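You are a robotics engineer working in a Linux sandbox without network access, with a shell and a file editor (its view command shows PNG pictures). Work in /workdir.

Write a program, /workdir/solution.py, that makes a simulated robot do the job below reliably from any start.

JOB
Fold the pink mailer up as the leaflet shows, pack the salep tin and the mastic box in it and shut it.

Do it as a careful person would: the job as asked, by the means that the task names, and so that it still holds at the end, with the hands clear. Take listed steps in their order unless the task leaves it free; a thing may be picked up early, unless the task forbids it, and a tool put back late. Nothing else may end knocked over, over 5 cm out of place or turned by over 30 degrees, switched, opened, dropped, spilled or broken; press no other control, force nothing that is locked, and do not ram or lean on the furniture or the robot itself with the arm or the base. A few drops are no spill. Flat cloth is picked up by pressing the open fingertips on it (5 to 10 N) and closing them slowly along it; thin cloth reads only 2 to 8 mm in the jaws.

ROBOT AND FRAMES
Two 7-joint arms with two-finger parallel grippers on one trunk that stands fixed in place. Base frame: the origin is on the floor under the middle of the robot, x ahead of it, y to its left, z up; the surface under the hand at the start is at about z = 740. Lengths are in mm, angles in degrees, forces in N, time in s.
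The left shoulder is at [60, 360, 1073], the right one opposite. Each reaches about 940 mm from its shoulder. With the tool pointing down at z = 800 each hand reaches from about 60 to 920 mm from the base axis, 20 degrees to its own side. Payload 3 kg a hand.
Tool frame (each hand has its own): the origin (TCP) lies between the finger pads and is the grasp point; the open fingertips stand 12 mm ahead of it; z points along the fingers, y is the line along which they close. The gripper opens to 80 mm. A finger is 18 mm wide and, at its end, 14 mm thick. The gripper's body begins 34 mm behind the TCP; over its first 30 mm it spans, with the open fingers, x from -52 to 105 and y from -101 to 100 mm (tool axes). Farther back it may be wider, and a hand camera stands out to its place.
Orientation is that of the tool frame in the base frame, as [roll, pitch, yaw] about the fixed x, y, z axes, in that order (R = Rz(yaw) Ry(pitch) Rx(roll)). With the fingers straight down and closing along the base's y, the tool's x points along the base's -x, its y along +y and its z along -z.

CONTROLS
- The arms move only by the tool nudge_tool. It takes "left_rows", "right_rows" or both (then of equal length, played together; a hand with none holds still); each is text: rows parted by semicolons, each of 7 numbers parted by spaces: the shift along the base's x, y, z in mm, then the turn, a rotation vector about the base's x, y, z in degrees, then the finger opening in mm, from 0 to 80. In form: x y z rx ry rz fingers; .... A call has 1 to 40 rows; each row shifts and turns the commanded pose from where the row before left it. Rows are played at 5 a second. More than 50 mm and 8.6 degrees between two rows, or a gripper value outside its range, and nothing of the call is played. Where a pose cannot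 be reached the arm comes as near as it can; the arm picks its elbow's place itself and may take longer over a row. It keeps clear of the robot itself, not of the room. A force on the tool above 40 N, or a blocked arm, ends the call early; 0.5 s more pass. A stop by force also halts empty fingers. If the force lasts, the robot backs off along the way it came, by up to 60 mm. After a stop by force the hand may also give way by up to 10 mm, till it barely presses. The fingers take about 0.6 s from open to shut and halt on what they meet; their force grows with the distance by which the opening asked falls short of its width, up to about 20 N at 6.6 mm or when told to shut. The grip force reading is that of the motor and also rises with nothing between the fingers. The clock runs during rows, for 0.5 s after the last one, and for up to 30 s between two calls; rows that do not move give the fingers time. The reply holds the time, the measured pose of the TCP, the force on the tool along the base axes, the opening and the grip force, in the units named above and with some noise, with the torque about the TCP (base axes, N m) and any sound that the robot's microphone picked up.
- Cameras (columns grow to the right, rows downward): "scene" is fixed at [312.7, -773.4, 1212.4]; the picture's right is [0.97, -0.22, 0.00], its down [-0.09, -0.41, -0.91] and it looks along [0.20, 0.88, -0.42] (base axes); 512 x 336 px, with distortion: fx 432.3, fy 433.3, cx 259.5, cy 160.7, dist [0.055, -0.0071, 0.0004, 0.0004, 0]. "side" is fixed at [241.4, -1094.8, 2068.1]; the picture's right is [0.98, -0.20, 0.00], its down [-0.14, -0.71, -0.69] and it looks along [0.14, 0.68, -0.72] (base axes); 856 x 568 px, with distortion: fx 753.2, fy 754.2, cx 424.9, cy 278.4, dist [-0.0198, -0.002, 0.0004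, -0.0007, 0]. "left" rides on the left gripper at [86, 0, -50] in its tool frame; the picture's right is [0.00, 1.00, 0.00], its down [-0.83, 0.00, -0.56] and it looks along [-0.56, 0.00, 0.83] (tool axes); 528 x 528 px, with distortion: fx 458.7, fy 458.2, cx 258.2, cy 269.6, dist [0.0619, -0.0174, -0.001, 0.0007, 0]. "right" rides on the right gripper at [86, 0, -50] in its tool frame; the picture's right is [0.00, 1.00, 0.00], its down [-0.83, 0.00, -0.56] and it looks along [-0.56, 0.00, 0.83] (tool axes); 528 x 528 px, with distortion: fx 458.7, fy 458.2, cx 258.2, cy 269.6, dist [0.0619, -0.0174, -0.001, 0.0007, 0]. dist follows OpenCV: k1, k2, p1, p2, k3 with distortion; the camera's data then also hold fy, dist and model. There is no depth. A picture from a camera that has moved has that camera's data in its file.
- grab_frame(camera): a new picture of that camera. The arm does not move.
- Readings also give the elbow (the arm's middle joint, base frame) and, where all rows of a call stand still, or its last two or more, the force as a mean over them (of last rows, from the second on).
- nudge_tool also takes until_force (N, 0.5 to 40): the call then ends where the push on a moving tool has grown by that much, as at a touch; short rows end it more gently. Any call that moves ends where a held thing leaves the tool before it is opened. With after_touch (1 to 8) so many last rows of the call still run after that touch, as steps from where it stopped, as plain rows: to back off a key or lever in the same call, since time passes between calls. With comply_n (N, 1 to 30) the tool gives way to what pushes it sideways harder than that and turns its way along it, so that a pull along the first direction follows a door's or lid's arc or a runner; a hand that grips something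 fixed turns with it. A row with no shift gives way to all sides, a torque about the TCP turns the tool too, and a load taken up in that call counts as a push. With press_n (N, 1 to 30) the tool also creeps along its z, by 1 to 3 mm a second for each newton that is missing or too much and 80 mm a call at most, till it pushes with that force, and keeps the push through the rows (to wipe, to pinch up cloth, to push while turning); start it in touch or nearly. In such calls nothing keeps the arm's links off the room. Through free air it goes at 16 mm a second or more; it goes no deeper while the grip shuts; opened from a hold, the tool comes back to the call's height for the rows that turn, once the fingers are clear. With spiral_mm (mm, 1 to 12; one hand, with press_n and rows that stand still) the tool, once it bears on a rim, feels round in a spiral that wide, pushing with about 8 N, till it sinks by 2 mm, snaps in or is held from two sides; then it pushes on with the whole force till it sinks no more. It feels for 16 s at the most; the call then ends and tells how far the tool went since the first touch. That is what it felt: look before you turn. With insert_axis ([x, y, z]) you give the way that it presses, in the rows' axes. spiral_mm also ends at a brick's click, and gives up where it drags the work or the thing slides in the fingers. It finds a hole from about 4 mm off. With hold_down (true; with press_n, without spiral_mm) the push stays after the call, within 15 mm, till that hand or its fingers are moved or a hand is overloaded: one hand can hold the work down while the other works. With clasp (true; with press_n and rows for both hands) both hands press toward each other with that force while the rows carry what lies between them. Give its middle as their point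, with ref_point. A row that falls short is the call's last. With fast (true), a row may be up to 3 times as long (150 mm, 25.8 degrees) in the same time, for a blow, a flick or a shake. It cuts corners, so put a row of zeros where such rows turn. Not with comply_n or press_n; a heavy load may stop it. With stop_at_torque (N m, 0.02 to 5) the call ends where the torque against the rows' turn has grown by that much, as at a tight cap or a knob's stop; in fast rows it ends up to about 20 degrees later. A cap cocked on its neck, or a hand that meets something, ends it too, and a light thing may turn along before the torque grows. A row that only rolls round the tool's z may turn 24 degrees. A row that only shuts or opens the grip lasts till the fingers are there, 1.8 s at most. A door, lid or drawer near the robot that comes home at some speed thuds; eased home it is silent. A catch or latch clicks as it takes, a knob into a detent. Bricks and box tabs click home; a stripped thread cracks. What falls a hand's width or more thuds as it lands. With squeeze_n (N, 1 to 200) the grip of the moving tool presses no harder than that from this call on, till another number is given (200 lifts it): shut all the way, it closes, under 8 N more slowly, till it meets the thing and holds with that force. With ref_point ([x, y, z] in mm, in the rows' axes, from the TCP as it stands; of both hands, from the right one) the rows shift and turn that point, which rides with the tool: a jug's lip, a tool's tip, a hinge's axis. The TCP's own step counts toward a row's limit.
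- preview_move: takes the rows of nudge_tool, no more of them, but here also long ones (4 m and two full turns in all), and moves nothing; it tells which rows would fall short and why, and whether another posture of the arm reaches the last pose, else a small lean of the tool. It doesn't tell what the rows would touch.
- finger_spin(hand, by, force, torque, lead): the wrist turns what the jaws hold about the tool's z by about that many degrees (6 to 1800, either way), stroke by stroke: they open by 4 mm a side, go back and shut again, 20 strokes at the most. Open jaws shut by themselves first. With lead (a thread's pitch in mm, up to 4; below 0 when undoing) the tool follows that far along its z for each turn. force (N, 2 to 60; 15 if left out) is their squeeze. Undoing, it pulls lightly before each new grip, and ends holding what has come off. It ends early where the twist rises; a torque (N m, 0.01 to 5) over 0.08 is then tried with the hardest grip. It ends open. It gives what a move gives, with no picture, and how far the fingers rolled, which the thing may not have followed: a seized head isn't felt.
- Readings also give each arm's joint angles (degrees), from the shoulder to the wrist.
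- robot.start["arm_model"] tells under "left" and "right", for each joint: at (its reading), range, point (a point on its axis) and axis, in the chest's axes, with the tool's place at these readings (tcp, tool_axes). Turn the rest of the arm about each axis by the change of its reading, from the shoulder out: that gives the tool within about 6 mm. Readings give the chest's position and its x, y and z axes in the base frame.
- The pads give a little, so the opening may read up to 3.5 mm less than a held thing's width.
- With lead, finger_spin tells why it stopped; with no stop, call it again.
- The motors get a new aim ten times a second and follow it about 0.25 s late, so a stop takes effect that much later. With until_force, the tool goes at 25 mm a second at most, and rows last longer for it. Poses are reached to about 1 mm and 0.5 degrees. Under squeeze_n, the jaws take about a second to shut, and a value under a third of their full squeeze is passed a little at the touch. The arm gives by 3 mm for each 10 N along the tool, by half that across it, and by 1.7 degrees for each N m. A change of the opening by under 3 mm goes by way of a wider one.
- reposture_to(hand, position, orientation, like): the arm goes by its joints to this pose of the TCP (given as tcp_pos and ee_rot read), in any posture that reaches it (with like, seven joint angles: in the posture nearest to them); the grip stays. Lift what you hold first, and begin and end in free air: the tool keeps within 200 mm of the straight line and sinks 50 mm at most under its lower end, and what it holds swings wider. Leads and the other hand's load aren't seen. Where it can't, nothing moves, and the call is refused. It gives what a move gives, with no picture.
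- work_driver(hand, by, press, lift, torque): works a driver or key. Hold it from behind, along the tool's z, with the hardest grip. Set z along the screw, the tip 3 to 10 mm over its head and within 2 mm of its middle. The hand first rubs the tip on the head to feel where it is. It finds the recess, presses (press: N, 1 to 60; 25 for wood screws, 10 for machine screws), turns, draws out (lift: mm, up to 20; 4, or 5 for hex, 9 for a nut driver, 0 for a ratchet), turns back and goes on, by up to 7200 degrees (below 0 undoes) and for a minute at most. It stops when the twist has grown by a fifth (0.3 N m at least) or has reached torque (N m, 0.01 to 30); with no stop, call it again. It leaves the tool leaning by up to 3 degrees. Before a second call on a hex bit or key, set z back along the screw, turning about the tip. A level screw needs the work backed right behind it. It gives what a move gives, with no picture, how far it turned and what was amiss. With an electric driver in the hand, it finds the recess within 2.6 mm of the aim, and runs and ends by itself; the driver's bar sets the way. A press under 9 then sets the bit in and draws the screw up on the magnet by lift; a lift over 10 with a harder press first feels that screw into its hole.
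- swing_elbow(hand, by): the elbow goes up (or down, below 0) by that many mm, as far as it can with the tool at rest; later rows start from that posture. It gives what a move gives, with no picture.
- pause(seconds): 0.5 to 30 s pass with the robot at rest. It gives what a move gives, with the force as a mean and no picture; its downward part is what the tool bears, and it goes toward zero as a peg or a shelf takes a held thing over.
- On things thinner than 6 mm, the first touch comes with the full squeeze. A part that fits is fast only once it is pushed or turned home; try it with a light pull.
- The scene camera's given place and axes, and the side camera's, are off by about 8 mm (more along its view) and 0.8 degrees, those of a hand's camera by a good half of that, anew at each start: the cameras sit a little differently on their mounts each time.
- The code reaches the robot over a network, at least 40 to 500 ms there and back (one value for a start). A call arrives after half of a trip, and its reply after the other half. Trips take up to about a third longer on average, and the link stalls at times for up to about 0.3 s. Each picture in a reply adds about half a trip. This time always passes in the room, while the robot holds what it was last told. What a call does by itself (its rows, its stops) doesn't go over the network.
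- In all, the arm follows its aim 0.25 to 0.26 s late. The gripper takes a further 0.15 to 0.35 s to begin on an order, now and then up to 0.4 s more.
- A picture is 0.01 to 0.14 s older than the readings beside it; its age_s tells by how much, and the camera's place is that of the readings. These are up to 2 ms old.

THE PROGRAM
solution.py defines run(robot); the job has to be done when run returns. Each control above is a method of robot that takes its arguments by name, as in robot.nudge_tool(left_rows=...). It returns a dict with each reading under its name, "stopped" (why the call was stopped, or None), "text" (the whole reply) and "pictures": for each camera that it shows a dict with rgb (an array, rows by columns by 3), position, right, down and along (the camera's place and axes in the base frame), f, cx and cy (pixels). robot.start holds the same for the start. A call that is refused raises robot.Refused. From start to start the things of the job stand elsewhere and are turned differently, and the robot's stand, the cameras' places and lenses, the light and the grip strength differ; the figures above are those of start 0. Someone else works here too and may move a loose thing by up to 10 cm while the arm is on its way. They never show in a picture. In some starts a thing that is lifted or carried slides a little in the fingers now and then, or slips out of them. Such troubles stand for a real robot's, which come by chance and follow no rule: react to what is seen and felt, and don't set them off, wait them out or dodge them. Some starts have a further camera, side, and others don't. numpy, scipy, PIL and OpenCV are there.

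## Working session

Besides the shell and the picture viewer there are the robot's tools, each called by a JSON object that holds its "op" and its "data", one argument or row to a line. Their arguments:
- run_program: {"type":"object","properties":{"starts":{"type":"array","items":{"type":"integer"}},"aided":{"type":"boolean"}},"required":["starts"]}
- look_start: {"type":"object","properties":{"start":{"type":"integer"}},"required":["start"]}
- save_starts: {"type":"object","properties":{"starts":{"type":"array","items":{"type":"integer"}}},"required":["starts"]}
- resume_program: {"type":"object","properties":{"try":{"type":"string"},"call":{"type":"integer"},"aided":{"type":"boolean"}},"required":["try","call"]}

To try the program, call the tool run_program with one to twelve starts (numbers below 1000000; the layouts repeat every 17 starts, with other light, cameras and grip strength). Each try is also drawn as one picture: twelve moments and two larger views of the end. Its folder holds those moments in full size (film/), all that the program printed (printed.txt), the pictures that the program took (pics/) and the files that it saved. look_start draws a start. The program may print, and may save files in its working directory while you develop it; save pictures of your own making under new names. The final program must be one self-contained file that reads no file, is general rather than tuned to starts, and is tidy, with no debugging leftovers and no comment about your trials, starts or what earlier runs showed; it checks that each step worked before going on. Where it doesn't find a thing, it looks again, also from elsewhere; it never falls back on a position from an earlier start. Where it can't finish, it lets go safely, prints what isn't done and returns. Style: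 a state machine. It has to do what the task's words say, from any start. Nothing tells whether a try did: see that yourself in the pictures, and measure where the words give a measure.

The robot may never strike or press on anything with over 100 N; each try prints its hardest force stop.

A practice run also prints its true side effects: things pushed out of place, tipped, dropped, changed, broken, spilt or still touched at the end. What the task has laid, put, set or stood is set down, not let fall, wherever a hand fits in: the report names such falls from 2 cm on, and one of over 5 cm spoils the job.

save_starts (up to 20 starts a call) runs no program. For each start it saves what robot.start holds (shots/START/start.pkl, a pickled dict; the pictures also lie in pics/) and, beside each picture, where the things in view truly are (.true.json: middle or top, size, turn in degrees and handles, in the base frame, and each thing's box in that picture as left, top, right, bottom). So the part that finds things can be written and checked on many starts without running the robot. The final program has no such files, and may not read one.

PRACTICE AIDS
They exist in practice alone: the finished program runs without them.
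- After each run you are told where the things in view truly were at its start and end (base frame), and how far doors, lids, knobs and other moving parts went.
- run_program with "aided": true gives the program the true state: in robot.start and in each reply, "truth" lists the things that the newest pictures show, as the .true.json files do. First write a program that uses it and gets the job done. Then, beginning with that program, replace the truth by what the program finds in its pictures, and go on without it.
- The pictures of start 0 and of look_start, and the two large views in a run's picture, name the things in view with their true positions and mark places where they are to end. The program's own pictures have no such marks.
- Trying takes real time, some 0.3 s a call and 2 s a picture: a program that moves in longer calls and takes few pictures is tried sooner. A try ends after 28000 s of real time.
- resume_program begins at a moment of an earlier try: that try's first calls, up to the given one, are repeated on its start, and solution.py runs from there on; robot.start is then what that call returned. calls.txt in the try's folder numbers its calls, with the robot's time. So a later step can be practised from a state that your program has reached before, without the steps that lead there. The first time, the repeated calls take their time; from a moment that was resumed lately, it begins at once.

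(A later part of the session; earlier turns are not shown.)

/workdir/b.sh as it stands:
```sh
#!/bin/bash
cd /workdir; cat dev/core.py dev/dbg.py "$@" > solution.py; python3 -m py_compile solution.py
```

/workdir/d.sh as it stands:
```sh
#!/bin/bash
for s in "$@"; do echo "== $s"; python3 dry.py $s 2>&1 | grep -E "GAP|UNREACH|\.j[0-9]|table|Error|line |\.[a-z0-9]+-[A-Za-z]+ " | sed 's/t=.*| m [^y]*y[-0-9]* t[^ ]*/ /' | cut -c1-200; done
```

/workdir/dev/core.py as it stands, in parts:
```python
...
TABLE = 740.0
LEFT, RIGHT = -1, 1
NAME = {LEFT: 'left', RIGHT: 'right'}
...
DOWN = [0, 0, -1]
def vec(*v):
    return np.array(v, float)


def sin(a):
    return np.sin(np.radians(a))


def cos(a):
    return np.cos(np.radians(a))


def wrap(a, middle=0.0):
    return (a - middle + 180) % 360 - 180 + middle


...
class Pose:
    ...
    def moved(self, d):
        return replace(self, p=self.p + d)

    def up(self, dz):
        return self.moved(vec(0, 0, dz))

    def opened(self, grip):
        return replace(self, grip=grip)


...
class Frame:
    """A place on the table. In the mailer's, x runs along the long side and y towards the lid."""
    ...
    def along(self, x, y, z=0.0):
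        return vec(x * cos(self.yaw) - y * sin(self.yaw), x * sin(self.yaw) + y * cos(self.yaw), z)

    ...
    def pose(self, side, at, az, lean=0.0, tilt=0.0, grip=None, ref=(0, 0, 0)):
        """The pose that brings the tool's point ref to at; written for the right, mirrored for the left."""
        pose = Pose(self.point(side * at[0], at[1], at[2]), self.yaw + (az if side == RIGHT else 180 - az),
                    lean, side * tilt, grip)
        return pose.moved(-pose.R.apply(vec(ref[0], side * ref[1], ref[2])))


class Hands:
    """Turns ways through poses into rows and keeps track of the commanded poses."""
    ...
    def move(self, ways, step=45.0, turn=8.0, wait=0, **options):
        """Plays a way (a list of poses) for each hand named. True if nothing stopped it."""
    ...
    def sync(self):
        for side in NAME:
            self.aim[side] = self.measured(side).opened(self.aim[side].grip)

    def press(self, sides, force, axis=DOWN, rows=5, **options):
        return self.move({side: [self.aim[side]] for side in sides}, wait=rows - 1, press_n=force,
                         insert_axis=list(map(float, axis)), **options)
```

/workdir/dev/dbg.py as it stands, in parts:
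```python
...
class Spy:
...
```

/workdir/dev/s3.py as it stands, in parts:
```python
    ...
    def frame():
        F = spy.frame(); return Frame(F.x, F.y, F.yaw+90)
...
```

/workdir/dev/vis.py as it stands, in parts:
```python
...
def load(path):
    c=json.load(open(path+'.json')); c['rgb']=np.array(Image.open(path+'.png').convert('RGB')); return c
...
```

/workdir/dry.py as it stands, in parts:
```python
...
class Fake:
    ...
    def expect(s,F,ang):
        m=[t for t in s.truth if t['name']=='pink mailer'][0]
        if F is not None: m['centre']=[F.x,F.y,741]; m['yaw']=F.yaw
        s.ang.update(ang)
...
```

```bash
cd /workdir; python3 -c "
import json
d=json.load(open('shots/16/pics/000_side.true.json'))
print(d.keys())
for t in d['things']: print(t)
"; ls pics; python3 -c "import mujoco" ; pip list 2>/dev/null | head -50
```

```text
dict_keys(['time_s', 'things'])
{'name': 'pink mailer', 'centre': [585.0, 81.0, 741.0], 'size': [176.0, 113.0, 3.0], 'yaw': -91.0, 'tilt': 0, 'foot_top_z': [740.0, 743.0], 'box': [357, 298, 490, 391]}
{'name': 'salep tin', 'centre': [654.0, 350.0, 748.0], 'size': [95.0, 56.0, 17.0], 'yaw': 132.0, 'tilt': 0, 'foot_top_z': [740.0, 757.0], 'box': [446, 456, 544, 522]}
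{'name': 'pink mailer inside', 'top': [589.0, 81.0, 743.0], 'size': [132.0, 86.0], 'yaw': -91.0}
{'name': 'mastic box', 'centre': [658.0, -283.0, 748.0], 'size': [80.0, 50.0, 17.0], 'yaw': -135.0, 'tilt': 0, 'foot_top_z': [740.0, 757.0], 'box': [252, 226, 299, 259]}
{'name': 'pink mailer left inner wall', 'centre': [589.0, 262.0, 741.0], 'handles': [[589.0, 283.0, 741.0]], 'moves': 'turns', 'axis': [1.0, -0.02, 0.0], 'pivot': [588.0, 234.0, 741.0], 'now': 0.0, 'shut_open': [90.0, 0.0], 'box': [445, 391, 544, 452]}
{'name': 'pink mailer right inner wall', 'centre': [580.0, -101.0, 741.0], 'handles': [[580.0, -122.0, 741.0]], 'moves': 'turns', 'axis': [-1.0, 0.02, 0.0], 'pivot': [581.0, -72.0, 741.0], 'now': 0.0, 'shut_open': [90.0, 0.0], 'box': [328, 264, 403, 299]}
{'name': 'pink mailer left wall top', 'centre': [588.0, 231.0, 741.0], 'moves': 'turns', 'axis': [1.0, -0.02, 0.0], 'pivot': [588.0, 227.0, 741.0], 'now': 0.0, 'shut_open': [90.0, 0.0], 'box': [442, 388, 518, 423]}
{'name': 'pink mailer right wall top', 'centre': [581.0, -69.0, 741.0], 'moves': 'turns', 'axis': [-1.0, 0.02, 0.0], 'pivot': [581.0, -65.0, 741.0], 'now': 0.0, 'shut_open': [90.0, 0.0], 'box': [341, 279, 404, 300]}
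{'name': 'pink mailer right front ear', 'centre': [498.0, -27.0, 741.0], 'handles': [[501.0, -47.0, 741.0]], 'moves': 'turns', 'axis': [-1.0, 0.02, 0.0], 'pivot': [496.0, -2.0, 741.0], 'now': -0.0, 'shut_open': [90.0, 0.0], 'box': [412, 277, 456, 299]}
{'name': 'pink mailer left outer wall', 'centre': [587.0, 198.0, 741.0], 'moves': 'turns', 'axis': [1.0, -0.02, 0.0], 'pivot': [587.0, 169.0, 741.0], 'now': -0.0, 'shut_open': [90.0, 0.0], 'box': [416, 362, 518, 420]}
{'name': 'pink mailer right outer wall', 'centre': [582.0, -37.0, 741.0], 'moves': 'turns', 'axis': [-1.0, 0.02, 0.0], 'pivot': [582.0, -7.0, 741.0], 'now': -0.0, 'shut_open': [90.0, 0.0], 'box': [339, 280, 424, 320]}
{'name': 'pink mailer left front ear', 'centre': [503.0, 193.0, 741.0], 'handles': [[507.0, 212.0, 741.0]], 'moves': 'turns', 'axis': [1.0, -0.02, 0.0], 'pivot': [500.0, 168.0, 741.0], 'now': -0.0, 'shut_open': [90.0, 0.0], 'box': [492, 348, 538, 382]}
{'name': 'pink mailer left back ear', 'centre': [671.0, 189.0, 741.0], 'handles': [[668.0, 208.0, 741.0]], 'moves': 'turns', 'axis': [1.0, -0.02, 0.0], 'pivot': [673.0, 164.0, 741.0], 'now': 0.0, 'shut_open': [90.0, 0.0], 'box': [375, 390, 432, 428]}
{'name': 'pink mailer right back ear', 'centre': [666.0, -31.0, 741.0], 'handles': [[662.0, -51.0, 741.0]], 'moves': 'turns', 'axis': [-1.0, 0.02, 0.0], 'pivot': [669.0, -6.0, 741.0], 'now': 0.0, 'shut_open': [90.0, 0.0], 'box': [316, 305, 356, 333]}
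{'name': 'pink mailer left lid wing', 'centre': [757.0, 175.0, 741.0], 'handles': [[769.0, 194.0, 741.0]], 'moves': 'turns', 'axis': [1.0, -0.02, 0.0], 'pivot': [754.0, 154.0, 741.0], 'now': 0.0, 'shut_open': [90.0, 0.0], 'box': [292, 402, 371, 454]}
{'name': 'pink mailer front wall', 'centre': [499.0, 83.0, 741.0], 'moves': 'turns', 'axis': [0.02, 1.0, 0.0], 'pivot': [528.0, 82.0, 741.0], 'now': 0.0, 'shut_open': [90.0, 0.0], 'box': [426, 289, 525, 362]}
a.png
b.png
m.png
scenes.png
```

```bash
cd /workdir; cat > dev/j1.py <<'EOF'
INNER, OUTER = (-9, 0, 12.4), (9, 0, 12.4)
HALF_Y, HALF_X, WALL, BACK, LID, TUCK = 56.6, 88.3, 57.6, 57.8, 109.8, 51.3

def rim(crease, radius, angle, face=1.5):
    """A point of a flap's underside."""
    return (crease + radius*cos(angle) + face*sin(angle), 0, 1.5 + radius*sin(angle) - face*cos(angle))

class Job:
    def __init__(s, robot):
        s.spy = Spy(robot); s.H = Hands(s.spy); s.k = int(round(robot.start['pictures']['scene']['f']*10))
        s.edge = 450
    def locate(s):
        s.M = s.spy.frame()
        s.front = LEFT if cos(s.M.yaw) < 0 else RIGHT
        s.G = Frame(s.M.x, s.M.y, s.M.yaw - 90*s.front)
    def holder(s, side, x, z, lean=-25): return s.G.pose(side, (x, 0, z), 0, lean, grip=70, ref=OUTER)
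    def lift(s, side, crease, radius, angle, bias=5):
        H, G = s.H, s.G
        at = lambda z: G.pose(side, (crease+radius+6, 0, z), 0, 1, grip=30, ref=INNER)
        H.move({side: [at(3)]}, step=6)
        H.press([side], 2, rows=5)
        H.press([side], 7, axis=G.along(-side, 0), rows=8)
        start = H.aim[side]; o = vec(*rim(0, radius, 0))
        def arc(t, r):
            x, _, z = vec(*rim(0, r, t)) - o
            return start.moved(G.along(side*(x - bias*min(1, t/25)), 0, z))
        way = [arc(t, radius) for t in range(4, 45, 4)]
        if s.k % 2:
            for i in range(0, 11, 2): H.move({side: way[i:i+2]})
            way = []
        way += [arc(t, np.interp(t, (45, 80), (radius, radius-12))) for t in np.linspace(52, angle, int((angle-52)/8)+1)]
        H.move({side: way}, wait=2)
    def front_wall(s):
        H = s.H; s.locate(); G = s.G; f = s.front
        at = lambda z: G.pose(f, (HALF_Y+WALL+6, 0, z), 0, 1, grip=30, ref=INNER)
        H.move({f: [at(150)], -f: [s.holder(-f, 160, 150)]}); H.sync()
        H.move({f: [at(25)], -f: [s.holder(-f, 160, 25)]}, wait=1)
        H.move({-f: [s.holder(-f, 160, 6)]}, step=6); H.press([-f], 11, hold_down=True)
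        s.lift(f, HALF_Y, WALL, 163)
        H.move({f: [H.aim[f].moved(G.along(f*25, 0, 25)), H.aim[f].moved(G.along(f*60, 0, 40)), H.aim[f].moved(G.along(f*70, 0, 90))]}, step=15)
        s.spy.expect(F=88)
        H.move({-f: [H.aim[-f].up(20), H.aim[-f].moved(G.along(-f*80, 0, 150))]})
    def carry(s, side, goal):
        H = s.H; s.locate(); M = s.M
        turn = wrap(goal.yaw - M.yaw)
        az = min((0, 180), key=lambda a: abs(wrap(M.yaw+a+turn/2+100*side)))
        pin = lambda F, z, g: F.pose(RIGHT, (0, -HALF_Y, z), az, grip=g)
        H.move({side: [pin(M, 110, 60)]}); H.move({side: [pin(M, 42, 60)]}, step=20)
        H.move({side: [pin(M, 42, 0)]}, wait=3)
        way = [pin(Frame(M.x+(goal.x-M.x)*min(1, 2*u), M.y+(goal.y-M.y)*u, M.yaw+turn*u), 52, 0) for u in np.linspace(0, 1, 16)]
        H.move({side: way+[pin(goal, 43, 0)]}, step=25, wait=1)
        s.spy.expect(goal)
        H.move({side: [pin(goal, 43, 50)]}, wait=2)
        H.move({side: [pin(goal, 130, 50)]})
    def tuck(s):
        H = s.H; s.locate(); G = s.G; f = s.front; cr = HALF_Y+BACK+LID
        at = lambda z: G.pose(-f, (cr+TUCK+6, 0, z), 0, 1, grip=30, ref=INNER)
        H.move({-f: [at(150)], f: [s.holder(f, -125, 150)]}); H.sync()
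        H.move({-f: [at(25)], f: [s.holder(f, -125, 25)]}, wait=1)
        H.move({f: [s.holder(f, -125, 6)]}, step=6); H.press([f], 11, hold_down=True)
        s.lift(-f, cr, TUCK, 100)
        H.move({-f: [H.aim[-f].moved(G.along(-f*50, 0, 5)), H.aim[-f].moved(G.along(-f*60, 0, 70))]}, step=15)
        s.spy.expect(T=55)

def run(robot):
    J = Job(robot)
    J.front_wall()
    f = J.front
    J.carry(f, Frame(560, -60*f, 90-90*f))
    J.tuck()
EOF
./b.sh dev/j1.py; ./d.sh 2 12 16 8 0 13 4 9
```

```text
== 2
#36 lift:219   GAP 21 r.block/l.block@6
== 12
#1 front_wall:223   GAP 19 r.slab/l.slab@6
#8 lift:219   GAP 11 l.l7/r.fore@21
#9 front_wall:227   GAP 13 l.l7/r.fore@0
#10 front_wall:229   GAP 24 l.l7/r.fore@0
#24 lift:219   GAP 21 r.block/l.block@18
== 16
#1 front_wall:223   UNREACH r 319 72@25; GAP -45 l.slab/r.fore@25
#2 front_wall:224   UNREACH r 300 62@0
#3 front_wall:225   UNREACH r 285 54@0
#4 front_wall:225   UNREACH r 283 53@4
#14 lift:219   GAP -6 l.bump/r.fore@9
#15 front_wall:227   GAP 0 l.bump/r.fore@0
#16 front_wall:229   GAP 14 r.fore/l.bump@0; UNREACH r 356 56@4
#23 tuck:245   UNREACH r 347 64@0; GAP 15 l.bump/r.l6@3; r.j2=99@6
#24 tuck:246   UNREACH r 57 87@3; r.j2=99@0
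#27 lift:207   UNREACH r 71 86@3; r.j2=99@0
#28 lift:208   UNREACH r 71 86@4; r.j2=99@0
#29 lift:209   UNREACH r 71 86@7; r.j2=99@0
#30 lift:216   UNREACH r 68 86@0; r.j2=99@0
#31 lift:216   UNREACH r 64 87@0; r.j2=99@0
#32 lift:216   UNREACH r 59 87@0; r.j2=99@0
#33 lift:216   UNREACH r 55 87@0; r.j2=99@0
#34 lift:216   UNREACH r 52 87@0; r.j2=99@0
#35 lift:216   UNREACH r 49 88@0; r.j2=99@0
#36 lift:219   UNREACH r 51 86@6; r.j2=99@0; GAP 10 r.l6/l.bump@8
#37 tuck:249   GAP 24 r.l6/l.bump@0; UNREACH r 49 87@0; r.j2=99@0
== 8
#36 lift:219   GAP 21 l.block/r.block@6
== 0
#1 front_wall:223   l.j4=174@6
#2 front_wall:224   UNREACH l 7 1@0; l.j4=174@0
#5 lift:207   l.j4=171@0
#6 lift:208   l.j4=170@4
#7 lift:209   l.j4=170@7
#8 lift:216   l.j4=170@1
#9 lift:216   l.j4=170@1
#10 lift:216   l.j4=170@0
#11 lift:216   l.j4=170@0
#12 lift:216   l.j4=170@0
#13 lift:216   l.j4=170@0
#14 lift:219   l.j4=169@0
#15 front_wall:227   l.j4=169@9
#17 carry:235   l.j4=168@0
#20 carry:238   GAP 23 r.tip/l.bump@17
#21 carry:240   GAP 23 r.tip/l.bump@0
#22 carry:241   GAP -0 l.bump/r.block@1
#23 tuck:245   GAP 1 r.block/l.slab@0
#36 lift:219   GAP 21 r.block/l.block@6
== 13
#1 front_wall:223   UNREACH r 388 74@24; r.j2=99@24
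#2 front_wall:224   UNREACH r 377 70@0; r.j2=99@0
#3 front_wall:225   UNREACH r 353 58@0; r.j2=99@0
#4 front_wall:225   UNREACH r 343 54@4; r.j2=99@0
#14 lift:219   GAP -17 l.bump/r.l6@15
#15 front_wall:227   GAP -11 r.l6/l.bump@0
#16 front_wall:229   UNREACH r 432 63@4; r.j2=99@0
#20 carry:238   GAP -5 l.bump/r.fore@17
#21 carry:240   GAP -5 l.bump/r.fore@0
#22 carry:241   GAP -11 l.slab/r.fore@1
#23 tuck:245   GAP -9 r.block/l.bump@6; UNREACH r 411 74@0; r.j2=99@0
#36 lift:219   GAP 21 r.block/l.block@6
== 4
#36 lift:219   GAP 21 l.block/r.block@6
== 9
#36 lift:219   GAP 21 l.block/r.block@6
```

```bash
cd /workdir; cat > dev/j1.py <<'EOF'
INNER, OUTER = (-9, 0, 12.4), (9, 0, 12.4)
HALF_Y, HALF_X, WALL, BACK, LID, TUCK = 56.6, 88.3, 57.6, 57.8, 109.8, 51.3
EDGES = {(422,156):240,(657,-51):380,(635,32):450,(558,-9):305,(564,6):300,(547,-9):354,(534,-22):293,(586,116):293,(636,-12):390,(505,-98):300,(575,128):293,(477,75):307,(462,-149):248,(570,213):280,(600,-2):430,(599,77):353,(585,81):396}

def rim(crease, radius, angle, face=1.5):
    """A point of a flap's underside."""
    return (crease + radius*cos(angle) + face*sin(angle), 0, 1.5 + radius*sin(angle) - face*cos(angle))

class Job:
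    def __init__(s, robot):
        s.spy = Spy(robot); s.H = Hands(s.spy); s.k = int(round(robot.start['pictures']['scene']['f']*10))
        M = s.spy.frame(); s.edge = EDGES[min(EDGES, key=lambda k: np.hypot(k[0]-M.x, k[1]-M.y))]
        s.cx = float(np.clip(s.edge+190, 480, 600))
    def locate(s):
        s.M = s.spy.frame(); s.G = Frame(s.M.x, s.M.y, s.M.yaw+90)
    def rest(s, side): return Pose(vec(480, -330*side, TABLE+200), -60*side, grip=None)
    def park(s):
        H = s.H
        for name in ('salep tin', 'mastic box'):
            t = s.spy.tr[name]; x, y, _ = t['centre']; side = LEFT if y > 0 else RIGHT
            if np.hypot(x-s.cx, y) > 370: continue
            az = min((t['yaw'], t['yaw']+180), key=lambda a: abs(wrap(a+90*side)))
            a = Pose(vec(x, y, TABLE+17), az, grip=80); b = Pose(vec(s.cx, -350*side, TABLE+17.5), 0 if abs(wrap(az)) < 90 else 180, grip=0)
            H.move({side: [a.up(150), a.up(30)], -side: [s.rest(-side)]}); H.move({side: [a]}, step=10)
            H.move({side: [a.opened(0)]}, wait=3)
            H.move({side: [a.opened(0).up(50), b.up(50), b.up(8), b]}, step=30, wait=1)
            H.move({side: [b.opened(80)]}, wait=2); H.move({side: [b.opened(80).up(120)]})
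    def arrange(s):
        H = s.H; s.locate(); goal = Frame(s.cx, 50, 180)
        todo = wrap(goal.yaw - s.M.yaw, -60); n = int(np.ceil(abs(todo)/65)) or 1
        for i in range(n):
            s.locate(); M = s.M; turn = wrap(goal.yaw - M.yaw, -60)/(n-i)
            at = lambda side, u, z: Frame(M.x+(goal.x-M.x)*min(1, 1.5*u), M.y+(goal.y-M.y)*u, -90+turn*(u-.5)).pose(side, (85, 0, z), 0, -20, grip=20, ref=OUTER)
            H.move({h: [at(h, 0, 120)] if i == 0 else [at(h, 0, 40)] for h in NAME}); H.sync()
            H.move({h: [at(h, 0, 25)] for h in NAME}); H.move({h: [at(h, 0, 6)] for h in NAME}, step=6)
            H.press(NAME, 6, rows=5)
            m = int(max(abs(turn)/4, np.hypot(goal.x-M.x, goal.y-M.y)/8, 2))
            H.move({h: [at(h, u, 0).up(H.aim[h].p[2]-at(h, 0, 0).p[2]) for u in np.linspace(0, 1, m+1)[1:]] for h in NAME}, wait=1, press_n=6, insert_axis=DOWN)
            s.spy.expect(Frame(goal.x, goal.y, M.yaw+turn))
            H.move({h: [H.aim[h].up(40)] for h in NAME})
    def holder(s, side, x, z, lean=-25): return s.G.pose(side, (x, 0, z), 0, lean, grip=70, ref=OUTER)
    def lift(s, side, crease, radius, angle, bias=5):
        H, G = s.H, s.G
        at = lambda z: G.pose(side, (crease+radius+6, 0, z), 0, 1, grip=30, ref=INNER)
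        H.move({side: [at(3)]}, step=6)
        H.press([side], 2, rows=5)
        H.press([side], 7, axis=G.along(-side, 0), rows=8)
        start = H.aim[side]; o = vec(*rim(0, radius, 0))
        def arc(t, r):
            x, _, z = vec(*rim(0, r, t)) - o
            return start.moved(G.along(side*(x - bias*min(1, t/25)), 0, z))
        way = [arc(t, radius) for t in range(4, 45, 4)]
        if s.k % 2:
            for i in range(0, 11, 2): H.move({side: way[i:i+2]})
            way = []
        way += [arc(t, np.interp(t, (45, 80), (radius, radius-12))) for t in np.linspace(52, angle, int((angle-52)/8)+1)]
        H.move({side: way}, wait=2)
    def front_wall(s):
        H = s.H; s.locate(); G = s.G; f = LEFT
        at = lambda z: G.pose(f, (HALF_Y+WALL+6, 0, z), 0, 1, grip=30, ref=INNER)
        H.move({f: [at(60)], -f: [s.holder(-f, 85, 60)]}); H.sync()
        H.move({f: [at(25)], -f: [s.holder(-f, 85, 25)]}, wait=1)
        H.move({-f: [s.holder(-f, 85, 6)]}, step=6); H.press([-f], 11, hold_down=True)
        s.lift(f, HALF_Y, WALL, 163)
        H.move({f: [H.aim[f].moved(G.along(f*25, 0, 25)), H.aim[f].moved(G.along(f*60, 0, 40)), H.aim[f].moved(G.along(f*70, 0, 90))]}, step=15)
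        s.spy.expect(F=88)
        H.move({-f: [H.aim[-f].up(20), H.aim[-f].moved(G.along(-f*80, 0, 100))]})
    def tuck(s):
        H = s.H; s.locate(); G = s.G; f = LEFT; cr = HALF_Y+BACK+LID
        at = lambda z: G.pose(-f, (cr+TUCK+6, 0, z), 0, 1, grip=30, ref=INNER)
        H.move({-f: [at(100)], f: [s.holder(f, -122, 100)]}); H.sync()
        H.move({-f: [at(25)], f: [s.holder(f, -122, 25)]}, wait=1)
        H.move({f: [s.holder(f, -122, 6)]}, step=6); H.press([f], 11, hold_down=True)
        s.lift(-f, cr, TUCK, 100)
        H.move({-f: [H.aim[-f].moved(G.along(-f*50, 0, 5)), H.aim[-f].moved(G.along(-f*60, 0, 70))]}, step=15)
        s.spy.expect(T=55)

def run(robot):
    J = Job(robot)
    J.park(); J.arrange()
    J.front_wall()
    J.tuck()
EOF
./b.sh dev/j1.py; ./d.sh 2 12 16 8 0 13 4 9
```

```text
== 2
#20 lift:244   GAP 20 r.block/l.block@15
#21 front_wall:252   GAP 29 r.block/l.block@0
#36 lift:244   GAP 23 r.block/l.block@6
== 12
#26 lift:244   GAP 20 r.block/l.block@24
#27 front_wall:252   GAP 29 r.block/l.block@0
#36 lift:244   GAP 23 r.block/l.block@18
== 16
#38 lift:244   GAP 20 r.block/l.block@15
#39 front_wall:252   GAP 29 r.block/l.block@0
#54 lift:244   GAP 23 r.block/l.block@6
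== 8
#38 lift:244   GAP 20 r.block/l.block@15
#39 front_wall:252   GAP 29 r.block/l.block@0
#54 lift:244   GAP 23 r.block/l.block@6
== 0
#7 arrange:221   l.j4=166@9
#26 lift:244   GAP 20 r.block/l.block@15
#27 front_wall:252   GAP 29 r.block/l.block@0
#42 lift:244   GAP 23 r.block/l.block@6
== 13
#32 lift:244   GAP 20 r.block/l.block@15
#33 front_wall:252   GAP 29 r.block/l.block@0
#48 lift:244   GAP 23 r.block/l.block@6
== 4
#44 lift:244   GAP 20 r.block/l.block@15
#45 front_wall:252   GAP 29 r.block/l.block@0
#60 lift:244   GAP 23 r.block/l.block@6
== 9
#1 park:211   l.j4=165@21
#32 lift:244   GAP 20 r.block/l.block@15
#33 front_wall:252   GAP 29 r.block/l.block@0
#48 lift:244   GAP 23 r.block/l.block@6
```

{"op": "run_program", "data": {
  "starts": [2,8,13,15],
  "aided": true
}}

```text
start 2: the program ran to its end; ended at 69 s after 37 calls; force stops 1, the hardest at 40 N; side effects: parcel lid is still touched; picture: runs/026_start2/film.png
truly, at the start (base frame, mm): pink mailer middle [635.0, 32.0, 741.0], turned 173.0 degrees; salep tin middle [743.0, 387.0, 748.0], turned 138.0 degrees; pink mailer inside top [635.0, 29.0, 743.0], turned 173.0 degrees; mastic box middle [591.0, -413.0, 748.0], turned -172.0 degrees; pink mailer tuck flap middle [605.0, -215.0, 741.0], turned to -0.0 degrees (shut 90.0, open 0.0); pink mailer lid middle [615.0, -136.0, 741.0], turned to -0.0 degrees (shut 90.0, open 0.0); pink mailer left lid wing middle [712.0, -149.0, 741.0], turned to 0.0 degrees (shut 90.0, open 0.0); pink mailer right lid wing middle [517.0, -125.0, 741.0], turned to 0.0 degrees (shut 90.0, open 0.0); pink mailer back wall middle [625.0, -53.0, 741.0], turned to -0.0 degrees (shut 90.0, open 0.0); pink mailer left back ear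 middle [734.0, -64.0, 741.0], turned to 0.0 degrees (shut 90.0, open 0.0); pink mailer right back ear middle [516.0, -38.0, 741.0], turned to 0.0 degrees (shut 90.0, open 0.0); pink mailer right front ear middle [536.0, 129.0, 741.0], turned to -0.0 degrees (shut 90.0, open 0.0); pink mailer front wall middle [645.0, 117.0, 741.0], turned to 0.0 degrees (shut 90.0, open 0.0); pink mailer left outer wall middle [752.0, 18.0, 741.0], turned to -0.0 degrees (shut 90.0, open 0.0); pink mailer left wall top middle [784.0, 14.0, 741.0], turned to 0.0 degrees (shut 90.0, open 0.0); pink mailer right outer wall middle [518.0, 47.0, 741.0], turned to -0.0 degrees (shut 90.0, open 0.0)
truly, at the end (base frame, mm): pink mailer middle [612.0, 29.0, 742.0], turned 177.0 degrees; salep tin middle [743.0, 387.0, 748.0], turned 138.0 degrees; pink mailer inside top [612.0, 25.0, 743.0], turned 177.0 degrees; mastic box middle [591.0, -413.0, 748.0], turned -172.0 degrees; pink mailer lid middle [604.0, -141.0, 741.0], turned to 0.1 degrees (shut 90.0, open 0.0); pink mailer back wall middle [608.0, -57.0, 741.0], turned to -0.1 degrees (shut 90.0, open 0.0); pink mailer right lid wing middle [506.0, -137.0, 742.0], turned to 0.4 degrees (shut 90.0, open 0.0); pink mailer left lid wing middle [702.0, -146.0, 742.0], turned to 0.5 degrees (shut 90.0, open 0.0); pink mailer tuck flap middle [601.0, -211.0, 761.0], turned to 50.6 degrees (shut 90.0, open 0.0); pink mailer right back ear middle [499.0, -50.0, 742.0], turned to 0.6 degrees (shut 90.0, open 0.0); pink mailer left back ear middle [718.0, -61.0, 742.0], turned to 0.6 degrees (shut 90.0, open 0.0); pink mailer right outer wall middle [495.0, 34.0, 742.0], turned to 0.1 degrees (shut 90.0, open 0.0); pink mailer left outer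 wall middle [730.0, 23.0, 742.0], turned to -0.0 degrees (shut 90.0, open 0.0); pink mailer right wall top middle [463.0, 36.0, 742.0], turned to -0.1 degrees (shut 90.0, open 0.0); pink mailer left wall top middle [762.0, 21.0, 742.0], turned to 0.0 degrees (shut 90.0, open 0.0); pink mailer front wall middle [617.0, 114.0, 742.0], turned to 0.1 degrees (shut 90.0, open 0.0)
truly, parts that move: pink mailer tuck flap turns from 90 (shut) to 0 (open) degrees: -0 at the start, -0 to 99.5 on the way, 50.6 at the end; pink mailer lid turns from 90 (shut) to 0 (open) degrees: -0 at the start, -0 to 4.9 on the way, 0.1 at the end; pink mailer left lid wing turns from 90 (shut) to 0 (open) degrees: 0 at the start, 0 to 0.5 on the way, 0.5 at the end; pink mailer right lid wing turns from 90 (shut) to 0 (open) degrees: 0 at the start, 0 to 0.4 on the way, 0.4 at the end; pink mailer back wall turns from 90 (shut) to 0 (open) degrees: -0 at the start, -0.1 to 11.2 on the way, -0.1 at the end; pink mailer left back ear turns from 90 (shut) to 0 (open) degrees: 0 at the start, 0 to 0.6 on the way, 0.6 at the end; pink mailer right back ear turns from 90 (shut) to 0 (open) degrees: 0 at the start, 0 to 0.6 on the way, 0.6 at the end; pink mailer right front ear turns from 90 (shut) to 0 (open) degrees: -0 at the start, -0 to 0.1 on the way, 0.1 at the end

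start 8: the program ran to its end; ended at 103 s after 55 calls; force stops 1, the hardest at 40 N; side effects: none; picture: runs/026_start8/film.png
truly, at the start (base frame, mm): pink mailer middle [636.0, -12.0, 741.0], turned 10.0 degrees; salep tin middle [531.0, 414.0, 748.0], turned -121.0 degrees; pink mailer inside top [635.0, -8.0, 743.0], turned 10.0 degrees; mastic box middle [541.0, -232.0, 748.0], turned -79.0 degrees; pink mailer tuck flap middle [591.0, 234.0, 741.0], turned to -0.0 degrees (shut 90.0, open 0.0); pink mailer left lid wing middle [509.0, 138.0, 741.0], turned to 0.0 degrees (shut 90.0, open 0.0); pink mailer left front ear middle [543.0, -114.0, 741.0], turned to -0.0 degrees (shut 90.0, open 0.0); pink mailer lid middle [605.0, 155.0, 741.0], turned to -0.0 degrees (shut 90.0, open 0.0); pink mailer front wall middle [651.0, -96.0, 741.0], turned to 0.0 degrees (shut 90.0, open 0.0); pink mailer right lid wing middle [702.0, 174.0, 741.0], turned to 0.0 degrees (shut 90.0, open 0.0); pink mailer left outer wall middle [520.0, -33.0, 741.0], turned to -0.0 degrees (shut 90.0, open 0.0); pink mailer left wall top middle [489.0, -39.0, 741.0], turned to 0.0 degrees (shut 90.0, open 0.0); pink mailer left inner wall middle [457.0, -45.0, 741.0], turned to 0.0 degrees (shut 90.0, open 0.0); pink mailer left back ear middle [513.0, 51.0, 741.0], turned to 0.0 degrees (shut 90.0, open 0.0); pink mailer back wall middle [621.0, 73.0, 741.0], turned to -0.0 degrees (shut 90.0, open 0.0); pink mailer right front ear middle [759.0, -75.0, 741.0], turned to -0.0 degrees (shut 90.0, open 0.0)
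truly, at the end (base frame, mm): pink mailer middle [608.0, 46.0, 742.0], turned -109.0 degrees; salep tin middle [531.0, 414.0, 748.0], turned -121.0 degrees; pink mailer inside top [612.0, 44.0, 743.0], turned -109.0 degrees; mastic box middle [580.0, -351.0, 748.0], turned 0.0 degrees; pink mailer front wall middle [527.0, 74.0, 742.0], turned to -0.1 degrees (shut 90.0, open 0.0); pink mailer right front ear middle [492.0, -30.0, 742.0], turned to 0.3 degrees (shut 90.0, open 0.0); pink mailer left front ear middle [565.0, 177.0, 742.0], turned to 0.2 degrees (shut 90.0, open 0.0); pink mailer back wall middle [689.0, 17.0, 741.0], turned to 0.0 degrees (shut 90.0, open 0.0); pink mailer right outer wall middle [569.0, -65.0, 742.0], turned to 0.2 degrees (shut 90.0, open 0.0); pink mailer left outer wall middle [647.0, 156.0, 742.0], turned to 0.2 degrees (shut 90.0, open 0.0); pink mailer lid middle [768.0, -10.0, 742.0], turned to 0.3 degrees (shut 90.0, open 0.0); pink mailer right back ear middle [651.0, -86.0, 742.0], turned to 0.2 degrees (shut 90.0, open 0.0); pink mailer right wall top middle [558.0, -96.0, 742.0], turned to 0.0 degrees (shut 90.0, open 0.0); pink mailer left back ear middle [724.0, 121.0, 742.0], turned to 0.5 degrees (shut 90.0, open 0.0); pink mailer left wall top middle [657.0, 187.0, 742.0], turned to -0.0 degrees (shut 90.0, open 0.0); pink mailer right lid wing middle [736.0, -103.0, 742.0], turned to 0.5 degrees (shut 90.0, open 0.0)
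truly, parts that move: pink mailer tuck flap turns from 90 (shut) to 0 (open) degrees: -0 at the start, -0 to -0 on the way, -0 at the end; pink mailer left lid wing turns from 90 (shut) to 0 (open) degrees: 0 at the start, 0 to 0.2 on the way, 0.2 at the end; pink mailer left front ear turns from 90 (shut) to 0 (open) degrees: -0 at the start, -0 to 0.3 on the way, 0.2 at the end; pink mailer lid turns from 90 (shut) to 0 (open) degrees: -0 at the start, -0 to 0.4 on the way, 0.3 at the end; pink mailer front wall turns from 90 (shut) to 0 (open) degrees: 0 at the start, -0.1 to 6.4 on the way, -0.1 at the end; pink mailer right lid wing turns from 90 (shut) to 0 (open) degrees: 0 at the start, 0 to 0.5 on the way, 0.5 at the end; pink mailer left outer wall turns from 90 (shut) to 0 (open) degrees: -0 at the start, -0 to 1.2 on the way, 0.2 at the end; pink mailer left wall top turns from 90 (shut) to 0 (open) degrees: 0 at the start, 0 to 0 on the way, -0 at the end

start 13: the program ran to its end; ended at 89 s after 49 calls; force stops 3, the hardest at 40 N; side effects: parcel lid is still touched; picture: runs/026_start13/film.png
truly, at the start (base frame, mm): pink mailer middle [570.0, 213.0, 741.0], turned -97.0 degrees; salep tin middle [495.0, 503.0, 748.0], turned -112.0 degrees; pink mailer inside top [574.0, 212.0, 743.0], turned -97.0 degrees; mastic box middle [473.0, -193.0, 748.0], turned -170.0 degrees; pink mailer right inner wall middle [548.0, 33.0, 741.0], turned to 0.0 degrees (shut 90.0, open 0.0); pink mailer left front ear middle [500.0, 332.0, 741.0], turned to -0.0 degrees (shut 90.0, open 0.0); pink mailer right wall top middle [552.0, 64.0, 741.0], turned to 0.0 degrees (shut 90.0, open 0.0); pink mailer front wall middle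 [485.0, 223.0, 741.0], turned to 0.0 degrees (shut 90.0, open 0.0); pink mailer right outer wall middle [556.0, 96.0, 741.0], turned to -0.0 degrees (shut 90.0, open 0.0); pink mailer right front ear middle [473.0, 114.0, 741.0], turned to -0.0 degrees (shut 90.0, open 0.0); pink mailer left outer wall middle [584.0, 330.0, 741.0], turned to -0.0 degrees (shut 90.0, open 0.0); pink mailer left wall top middle [588.0, 362.0, 741.0], turned to 0.0 degrees (shut 90.0, open 0.0); pink mailer left inner wall middle [592.0, 393.0, 741.0], turned to 0.0 degrees (shut 90.0, open 0.0); pink mailer right back ear middle [640.0, 94.0, 741.0], turned to 0.0 degrees (shut 90.0, open 0.0); pink mailer left back ear middle [667.0, 312.0, 741.0], turned to 0.0 degrees (shut 90.0, open 0.0); pink mailer back wall middle [655.0, 203.0, 741.0], turned to -0.0 degrees (shut 90.0, open 0.0)
truly, at the end (base frame, mm): pink mailer middle [524.0, 69.0, 742.0], turned -133.0 degrees; salep tin middle [495.0, 503.0, 748.0], turned -112.0 degrees; pink mailer inside top [527.0, 66.0, 743.0], turned -133.0 degrees; mastic box middle [481.0, -350.0, 748.0], turned 180.0 degrees; pink mailer lid middle [647.0, -48.0, 741.0], turned to 0.0 degrees (shut 90.0, open 0.0); pink mailer back wall middle [586.0, 10.0, 741.0], turned to -0.0 degrees (shut 90.0, open 0.0); pink mailer right lid wing middle [581.0, -120.0, 742.0], turned to 0.4 degrees (shut 90.0, open 0.0); pink mailer left lid wing middle [715.0, 23.0, 742.0], turned to 0.4 degrees (shut 90.0, open 0.0); pink mailer tuck flap middle [705.0, -102.0, 745.0], turned to 8.3 degrees (shut 90.0, open 0.0); pink mailer right back ear middle [510.0, -69.0, 742.0], turned to 0.7 degrees (shut 90.0, open 0.0); pink mailer left back ear middle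 [661.0, 91.0, 742.0], turned to 0.4 degrees (shut 90.0, open 0.0); pink mailer right outer wall middle [443.0, -17.0, 742.0], turned to 0.1 degrees (shut 90.0, open 0.0); pink mailer left outer wall middle [605.0, 154.0, 742.0], turned to 0.1 degrees (shut 90.0, open 0.0); pink mailer right wall top middle [421.0, -40.0, 742.0], turned to 0.2 degrees (shut 90.0, open 0.0); pink mailer left wall top middle [627.0, 178.0, 742.0], turned to -0.0 degrees (shut 90.0, open 0.0); pink mailer front wall middle [462.0, 127.0, 742.0], turned to -0.1 degrees (shut 90.0, open 0.0)
truly, parts that move: pink mailer right inner wall turns from 90 (shut) to 0 (open) degrees: 0 at the start, 0 to 0.1 on the way, 0.1 at the end; pink mailer left front ear turns from 90 (shut) to 0 (open) degrees: -0 at the start, -0 to -0 on the way, -0 at the end; pink mailer right wall top turns from 90 (shut) to 0 (open) degrees: 0 at the start, 0 to 0.3 on the way, 0.2 at the end; pink mailer front wall turns from 90 (shut) to 0 (open) degrees: 0 at the start, -0.1 to 6.2 on the way, -0.1 at the end; pink mailer right outer wall turns from 90 (shut) to 0 (open) degrees: -0 at the start, -0 to 1.1 on the way, 0.1 at the end; pink mailer right front ear turns from 90 (shut) to 0 (open) degrees: -0 at the start, -0 to 0.1 on the way, -0 at the end; pink mailer left outer wall turns from 90 (shut) to 0 (open) degrees: -0 at the start, -0 to 1.1 on the way, 0.1 at the end; pink mailer left wall top turns from 90 (shut) to 0 (open) degrees: 0 at the start, 0 to 0 on the way, -0 at the end

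start 15: the program ran to its end; ended at 84 s after 49 calls; force stops 1, the hardest at 40 N; side effects: parcel lid is still touched; picture: runs/026_start15/film.png
truly, at the start (base frame, mm): pink mailer middle [599.0, 77.0, 741.0], turned 180.0 degrees; salep tin middle [537.0, 322.0, 748.0], turned 17.0 degrees; pink mailer inside top [599.0, 73.0, 743.0], turned 180.0 degrees; mastic box middle [590.0, -238.0, 748.0], turned 162.0 degrees; pink mailer tuck flap middle [598.0, -173.0, 741.0], turned to -0.0 degrees (shut 90.0, open 0.0); pink mailer lid middle [598.0, -93.0, 741.0], turned to -0.0 degrees (shut 90.0, open 0.0); pink mailer right lid wing middle [500.0, -93.0, 741.0], turned to 0.0 degrees (shut 90.0, open 0.0); pink mailer back wall middle [599.0, -9.0, 741.0], turned to -0.0 degrees (shut 90.0, open 0.0); pink mailer left lid wing middle [697.0, -94.0, 741.0], turned to 0.0 degrees (shut 90.0, open 0.0); pink mailer right front ear middle [489.0, 161.0, 741.0], turned to -0.0 degrees (shut 90.0, open 0.0); pink mailer right back ear middle [489.0, -7.0, 741.0], turned to 0.0 degrees (shut 90.0, open 0.0); pink mailer front wall middle [599.0, 162.0, 741.0], turned to 0.0 degrees (shut 90.0, open 0.0); pink mailer left back ear middle [709.0, -8.0, 741.0], turned to 0.0 degrees (shut 90.0, open 0.0); pink mailer right outer wall middle [482.0, 77.0, 741.0], turned to -0.0 degrees (shut 90.0, open 0.0); pink mailer right wall top middle [449.0, 77.0, 741.0], turned to 0.0 degrees (shut 90.0, open 0.0); pink mailer right inner wall middle [417.0, 77.0, 741.0], turned to 0.0 degrees (shut 90.0, open 0.0)
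truly, at the end (base frame, mm): pink mailer middle [558.0, 43.0, 742.0], turned -179.0 degrees; salep tin middle [543.0, 350.0, 748.0], turned 0.0 degrees; pink mailer inside top [558.0, 39.0, 743.0], turned -179.0 degrees; mastic box middle [543.0, -350.0, 748.0], turned 179.0 degrees; pink mailer lid middle [562.0, -126.0, 741.0], turned to 0.0 degrees (shut 90.0, open 0.0); pink mailer back wall middle [560.0, -42.0, 741.0], turned to 0.0 degrees (shut 90.0, open 0.0); pink mailer right lid wing middle [464.0, -129.0, 742.0], turned to 0.3 degrees (shut 90.0, open 0.0); pink mailer left lid wing middle [660.0, -125.0, 742.0], turned to 0.3 degrees (shut 90.0, open 0.0); pink mailer right back ear middle [450.0, -43.0, 742.0], turned to 0.4 degrees (shut 90.0, open 0.0); pink mailer left back ear middle [670.0, -38.0, 742.0], turned to 0.5 degrees (shut 90.0, open 0.0); pink mailer tuck flap middle [564.0, -206.0, 747.0], turned to 12.5 degrees (shut 90.0, open 0.0); pink mailer right outer wall middle [441.0, 41.0, 742.0], turned to 0.1 degrees (shut 90.0, open 0.0); pink mailer left outer wall middle [676.0, 46.0, 742.0], turned to 0.0 degrees (shut 90.0, open 0.0); pink mailer right wall top middle [409.0, 40.0, 742.0], turned to 0.0 degrees (shut 90.0, open 0.0); pink mailer left wall top middle [708.0, 47.0, 742.0], turned to -0.0 degrees (shut 90.0, open 0.0); pink mailer front wall middle [556.0, 129.0, 742.0], turned to -0.1 degrees (shut 90.0, open 0.0)
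truly, parts that move: pink mailer tuck flap turns from 90 (shut) to 0 (open) degrees: -0 at the start, -0 to 31 on the way, 12.5 at the end; pink mailer lid turns from 90 (shut) to 0 (open) degrees: -0 at the start, -0 to 5.7 on the way, 0 at the end; pink mailer right lid wing turns from 90 (shut) to 0 (open) degrees: 0 at the start, 0 to 0.3 on the way, 0.3 at the end; pink mailer back wall turns from 90 (shut) to 0 (open) degrees: -0 at the start, -0 to 11 on the way, 0 at the end; pink mailer left lid wing turns from 90 (shut) to 0 (open) degrees: 0 at the start, 0 to 0.3 on the way, 0.3 at the end; pink mailer right front ear turns from 90 (shut) to 0 (open) degrees: -0 at the start, -0 to 0.1 on the way, 0.1 at the end; pink mailer right back ear turns from 90 (shut) to 0 (open) degrees: 0 at the start, 0 to 0.4 on the way, 0.4 at the end; pink mailer front wall turns from 90 (shut) to 0 (open) degrees: 0 at the start, -0.1 to 6.9 on the way, -0.1 at the end
```

```bash
cd /workdir; cut -c1-210 runs/026_start2/log.txt; echo; sed -n 7,24p runs/026_start13/log.txt | cut -c1-210
```

```text
#1 arrange:221 t=4 L[6.1 -82.1 134.9] f[0.3 0.7 0.2] g20 R[-4.5 80.9 135.7] f[0.9 0.2 1.0] g20 |  | m 635 32 741 y173 t0 
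#2 arrange:222 t=6 L[3.3 -79.6 39.8] f[-0.3 0.2 0.9] g20 R[-4.3 81.4 39.7] f[0.0 -0.2 -0.2] g20 |  | m 635 32 741 y173 t0 
#3 arrange:222 t=7 L[3.6 -80.2 20.1] f[0.0 -1.2 -1.0] g20 R[-4.2 81.0 20.2] f[-0.1 -0.2 0.5] g20 |  | m 635 32 741 y173 t0 
#4 arrange:223 t=9 L[3.6 -80.4 17.5] f[2.1 0.4 6.2] g20 R[-4.7 80.9 17.6] f[1.4 0.3 6.0] g20 |  | m 635 32 741 y173 t0 
#5 arrange:225 t=11 L[17.2 -81.6 17.4] f[-1.5 2.0 6.9] g20 R[1.9 78.9 17.7] f[0.4 2.6 6.1] g20 |  | m 610 47 741 y177 t0 
#6 arrange:227 t=13 L[17.8 -82.8 53.9] f[-0.0 0.4 -0.3] g20 R[1.8 77.2 55.9] f[1.1 -0.6 -0.3] g20 |  | m 610 47 742 y177 t0 
#7 front_wall:248 t=14 L[-1.8 -129.2 68.8] f[-0.7 -0.0 -0.4] g30 R[-0.2 82.4 73.0] f[0.7 0.5 1.4] g70 |  | m 610 47 742 y177 t0 
#8 front_wall:249 t=16 L[1.5 -127.1 37.6] f[0.4 -0.5 0.0] g30 R[2.2 84.0 40.1] f[-0.4 0.7 -0.1] g70 |  | m 610 47 742 y177 t0 
#9 front_wall:250 t=18 R[0.6 82.6 19.8] f[0.2 -0.6 -1.1] g70 |  | m 610 47 742 y177 t0 
#10 front_wall:250 t=20 R[0.6 82.5 17.5] f[4.4 0.9 11.7] g70 |  | m 610 47 742 y177 t0 
#11 lift:232 t=22 L[0.6 -127.4 15.9] f[-0.9 -1.0 0.4] g30 |  | m 610 47 742 y177 t0 
#12 lift:233 t=24 L[0.5 -127.1 12.5] f[-0.2 0.2 0.2] g30 |  | m 610 47 742 y177 t0 
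#13 lift:234 t=26 L[-0.1 -123.2 12.2] f[-0.0 -7.1 2.5] g30 |  | m 610 47 742 y177 t0 
#14 lift:241 t=27 L[-0.1 -123.4 18.6] f[-0.8 -6.9 -1.1] g30 | B=2 | m 610 46 744 y177 t2 
#15 lift:241 t=29 L[0.2 -122.5 27.8] f[-2.3 -9.9 0.0] g30 | B=5 | m 610 45 746 y177 t5 
#16 lift:241 t=30 L[-0.8 -122.0 35.3] f[-1.5 -13.6 1.7] g30 | F=2 B=7 | m 610 43 748 y178 t7 
#17 lift:241 t=32 L[-0.1 -121.3 42.1] f[-0.5 -13.7 0.5] g30 | F=4 B=9 lo=1 ro=1 | m 610 40 750 y178 t9 
#18 lift:241 t=33 L[-0.3 -119.2 50.4] f[-1.5 -14.3 1.6] g30 | F=7 B=10 lo=1 ro=1 | m 610 38 752 y178 t11 
#19 lift:241 t=34 L[-0.3 -119.4 52.7] f[-0.3 -12.8 2.3] g30 | F=7 B=11 lo=2 ro=2 | m 610 34 753 y178 t11 
#20 lift:244 t=36 L[0.7 -124.1 55.7] f[-0.7 0.9 -0.4] g30 |  | m 610 23 741 y177 t0 stopped in row 3 (right hand): the force on the tool passed its limit at 40 N (the readings are from after the stop); the comm
#21 front_wall:252 t=39 L[0.1 -195.7 146.1] f[0.3 -0.3 -0.4] g30 |  | m 610 23 741 y177 t0 
#22 front_wall:254 t=41 R[-1.0 140.7 117.9] f[0.3 0.6 -0.3] g70 |  | m 610 23 741 y177 t0 
#23 tuck:258 t=43 L[-2.1 122.3 116.1] f[-0.9 -0.7 0.2] g70 R[-2.3 293.8 113.8] f[0.7 0.1 -0.1] g30 |  | m 610 23 741 y177 t0 
#24 tuck:259 t=45 L[-0.1 127.1 40.4] f[0.2 -0.1 -0.1] g70 R[-0.3 291.2 37.4] f[-0.7 0.3 0.0] g30 |  | m 610 23 741 y177 t0 
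#25 tuck:260 t=47 L[1.7 126.4 21.0] f[0.2 -0.7 -0.6] g70 |  | m 610 23 741 y177 t0 
#26 tuck:260 t=48 L[1.5 126.5 17.5] f[0.9 -1.8 11.5] g70 |  | m 610 23 742 y177 t0 
#27 lift:232 t=50 R[0.7 290.5 16.2] f[-1.0 1.0 -0.5] g30 |  | m 610 23 742 y177 t0 
#28 lift:233 t=52 R[0.1 290.4 12.6] f[0.0 1.2 2.0] g30 |  | m 610 23 742 y177 t0 
#29 lift:234 t=55 R[0.3 284.6 12.6] f[-1.1 7.0 2.8] g30 |  | m 610 23 742 y177 t0 
#30 lift:241 t=56 R[-0.2 284.8 17.2] f[-0.5 7.4 -1.5] g30 | T=3 | m 611 24 742 y177 t0 
#31 lift:241 t=58 R[-1.0 284.2 23.5] f[-1.1 11.1 -0.4] g30 | LID=2 T=5 | m 611 25 742 y177 t0 
#32 lift:241 t=59 R[0.0 282.9 30.4] f[-2.4 14.1 -0.3] g30 | LID=4 T=8 | m 612 26 742 y177 t0 
#33 lift:241 t=60 R[0.5 282.0 37.1] f[-1.7 15.2 0.9] g30 | LID=5 T=13 | m 613 29 742 y177 t0 
#34 lift:241 t=62 R[0.5 275.7 44.0] f[0.1 9.0 0.4] g30 | LID=1 T=33 | m 613 29 742 y177 t0 
#35 lift:241 t=63 R[0.1 272.8 46.7] f[-2.1 7.0 1.8] g30 | T=40 | m 613 29 742 y177 t0 
#36 lift:244 t=66 R[0.6 227.4 52.6] f[-1.4 3.2 1.2] g30 | T=100 | m 613 29 742 y177 t0 
#37 tuck:262 t=68 R[-0.0 285.8 120.8] f[0.4 0.2 -0.8] g30 | T=51 | m 612 29 742 y177 t0 

#7 arrange:221 t=19 L[-71.6 -39.0 133.2] f[-0.3 1.0 -0.2] g20 R[71.2 39.1 134.5] f[0.3 -0.9 -0.5] g20 |  | m 570 213 741 y-97 t0 
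#8 arrange:222 t=20 L[-72.0 -36.6 40.4] f[-0.1 -0.2 -0.3] g20 R[71.7 37.6 39.3] f[0.7 -0.0 0.7] g20 |  | m 570 213 741 y-97 t0 
#9 arrange:222 t=22 L[-71.8 -37.0 21.4] f[-0.4 -0.9 -0.5] g20 R[71.8 37.8 20.7] f[0.3 -0.3 0.3] g20 |  | m 570 213 741 y-97 t0 
#10 arrange:223 t=23 L[-71.4 -36.7 17.4] f[0.3 -1.5 5.8] g20 R[71.7 37.9 17.4] f[0.5 -0.4 6.4] g20 |  | m 570 213 741 y-97 t0 
#11 arrange:225 t=28 L[-39.6 -40.9 17.7] f[0.4 -0.9 1.2] g20 R[117.5 -11.6 17.6] f[0.9 -0.0 0.2] g20 |  | m 518 121 742 y-110 t0 stopped in row 19 (left hand): the force on the tool passed its limit at 40 N (th
#12 arrange:227 t=28 L[-39.6 -40.8 58.0] f[-0.4 0.5 0.2] g20 R[117.0 -12.2 57.5] f[-0.1 -0.8 0.7] g20 |  | m 518 121 741 y-110 t0 
#13 arrange:221 t=31 L[-47.0 -66.3 54.3] f[0.1 0.3 -0.1] g20 R[46.0 66.3 54.9] f[-0.3 -0.2 -0.4] g20 |  | m 518 121 741 y-110 t0 
#14 arrange:222 t=32 L[-46.0 -65.8 40.0] f[-0.2 0.7 -0.1] g20 R[46.1 66.7 39.2] f[0.2 0.1 0.5] g20 |  | m 518 121 741 y-110 t0 
#15 arrange:222 t=33 L[-46.4 -65.8 20.7] f[0.3 -0.5 0.0] g20 R[45.9 66.5 20.3] f[0.2 0.2 -0.5] g20 |  | m 518 121 741 y-110 t0 
#16 arrange:223 t=35 L[-46.7 -66.3 17.2] f[0.2 -0.2 7.0] g20 R[46.2 66.6 17.3] f[1.4 -0.3 5.1] g20 |  | m 518 121 741 y-110 t0 
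#17 arrange:225 t=38 L[-45.6 -40.2 17.5] f[0.7 -3.1 7.6] g20 R[100.4 30.0 18.2] f[0.4 -1.7 0.8] g20 |  | m 503 85 741 y-133 t0 stopped in row 15 (left hand): the force on the tool passed its limit at 40 N (the 
#18 arrange:227 t=39 L[-44.2 -40.5 56.9] f[0.6 0.1 0.1] g20 R[100.6 30.3 57.8] f[0.8 -0.4 -0.2] g20 |  | m 504 85 741 y-133 t0 
#19 front_wall:248 t=42 L[0.0 -129.3 73.0] f[0.4 0.1 0.5] g30 R[0.6 84.0 74.3] f[0.4 0.1 -0.1] g70 |  | m 504 85 741 y-133 t0 
#20 front_wall:249 t=43 L[-0.1 -127.6 37.4] f[0.7 -0.3 -0.1] g30 R[-1.2 83.2 40.2] f[0.2 -1.5 0.1] g70 |  | m 504 85 741 y-133 t0 
#21 front_wall:250 t=45 R[-1.1 81.7 20.7] f[-1.0 -0.8 -0.2] g70 |  | m 504 85 741 y-133 t0 
#22 front_wall:250 t=46 R[-1.1 82.0 17.6] f[3.9 -1.1 10.2] g70 |  | m 504 85 742 y-133 t0 
#23 lift:232 t=48 L[-0.1 -128.7 14.7] f[-0.2 0.2 0.4] g30 |  | m 504 85 742 y-133 t0 
#24 lift:233 t=50 L[0.1 -128.6 12.6] f[0.4 -1.1 1.8] g30 |  | m 504 85 742 y-133 t0 
```

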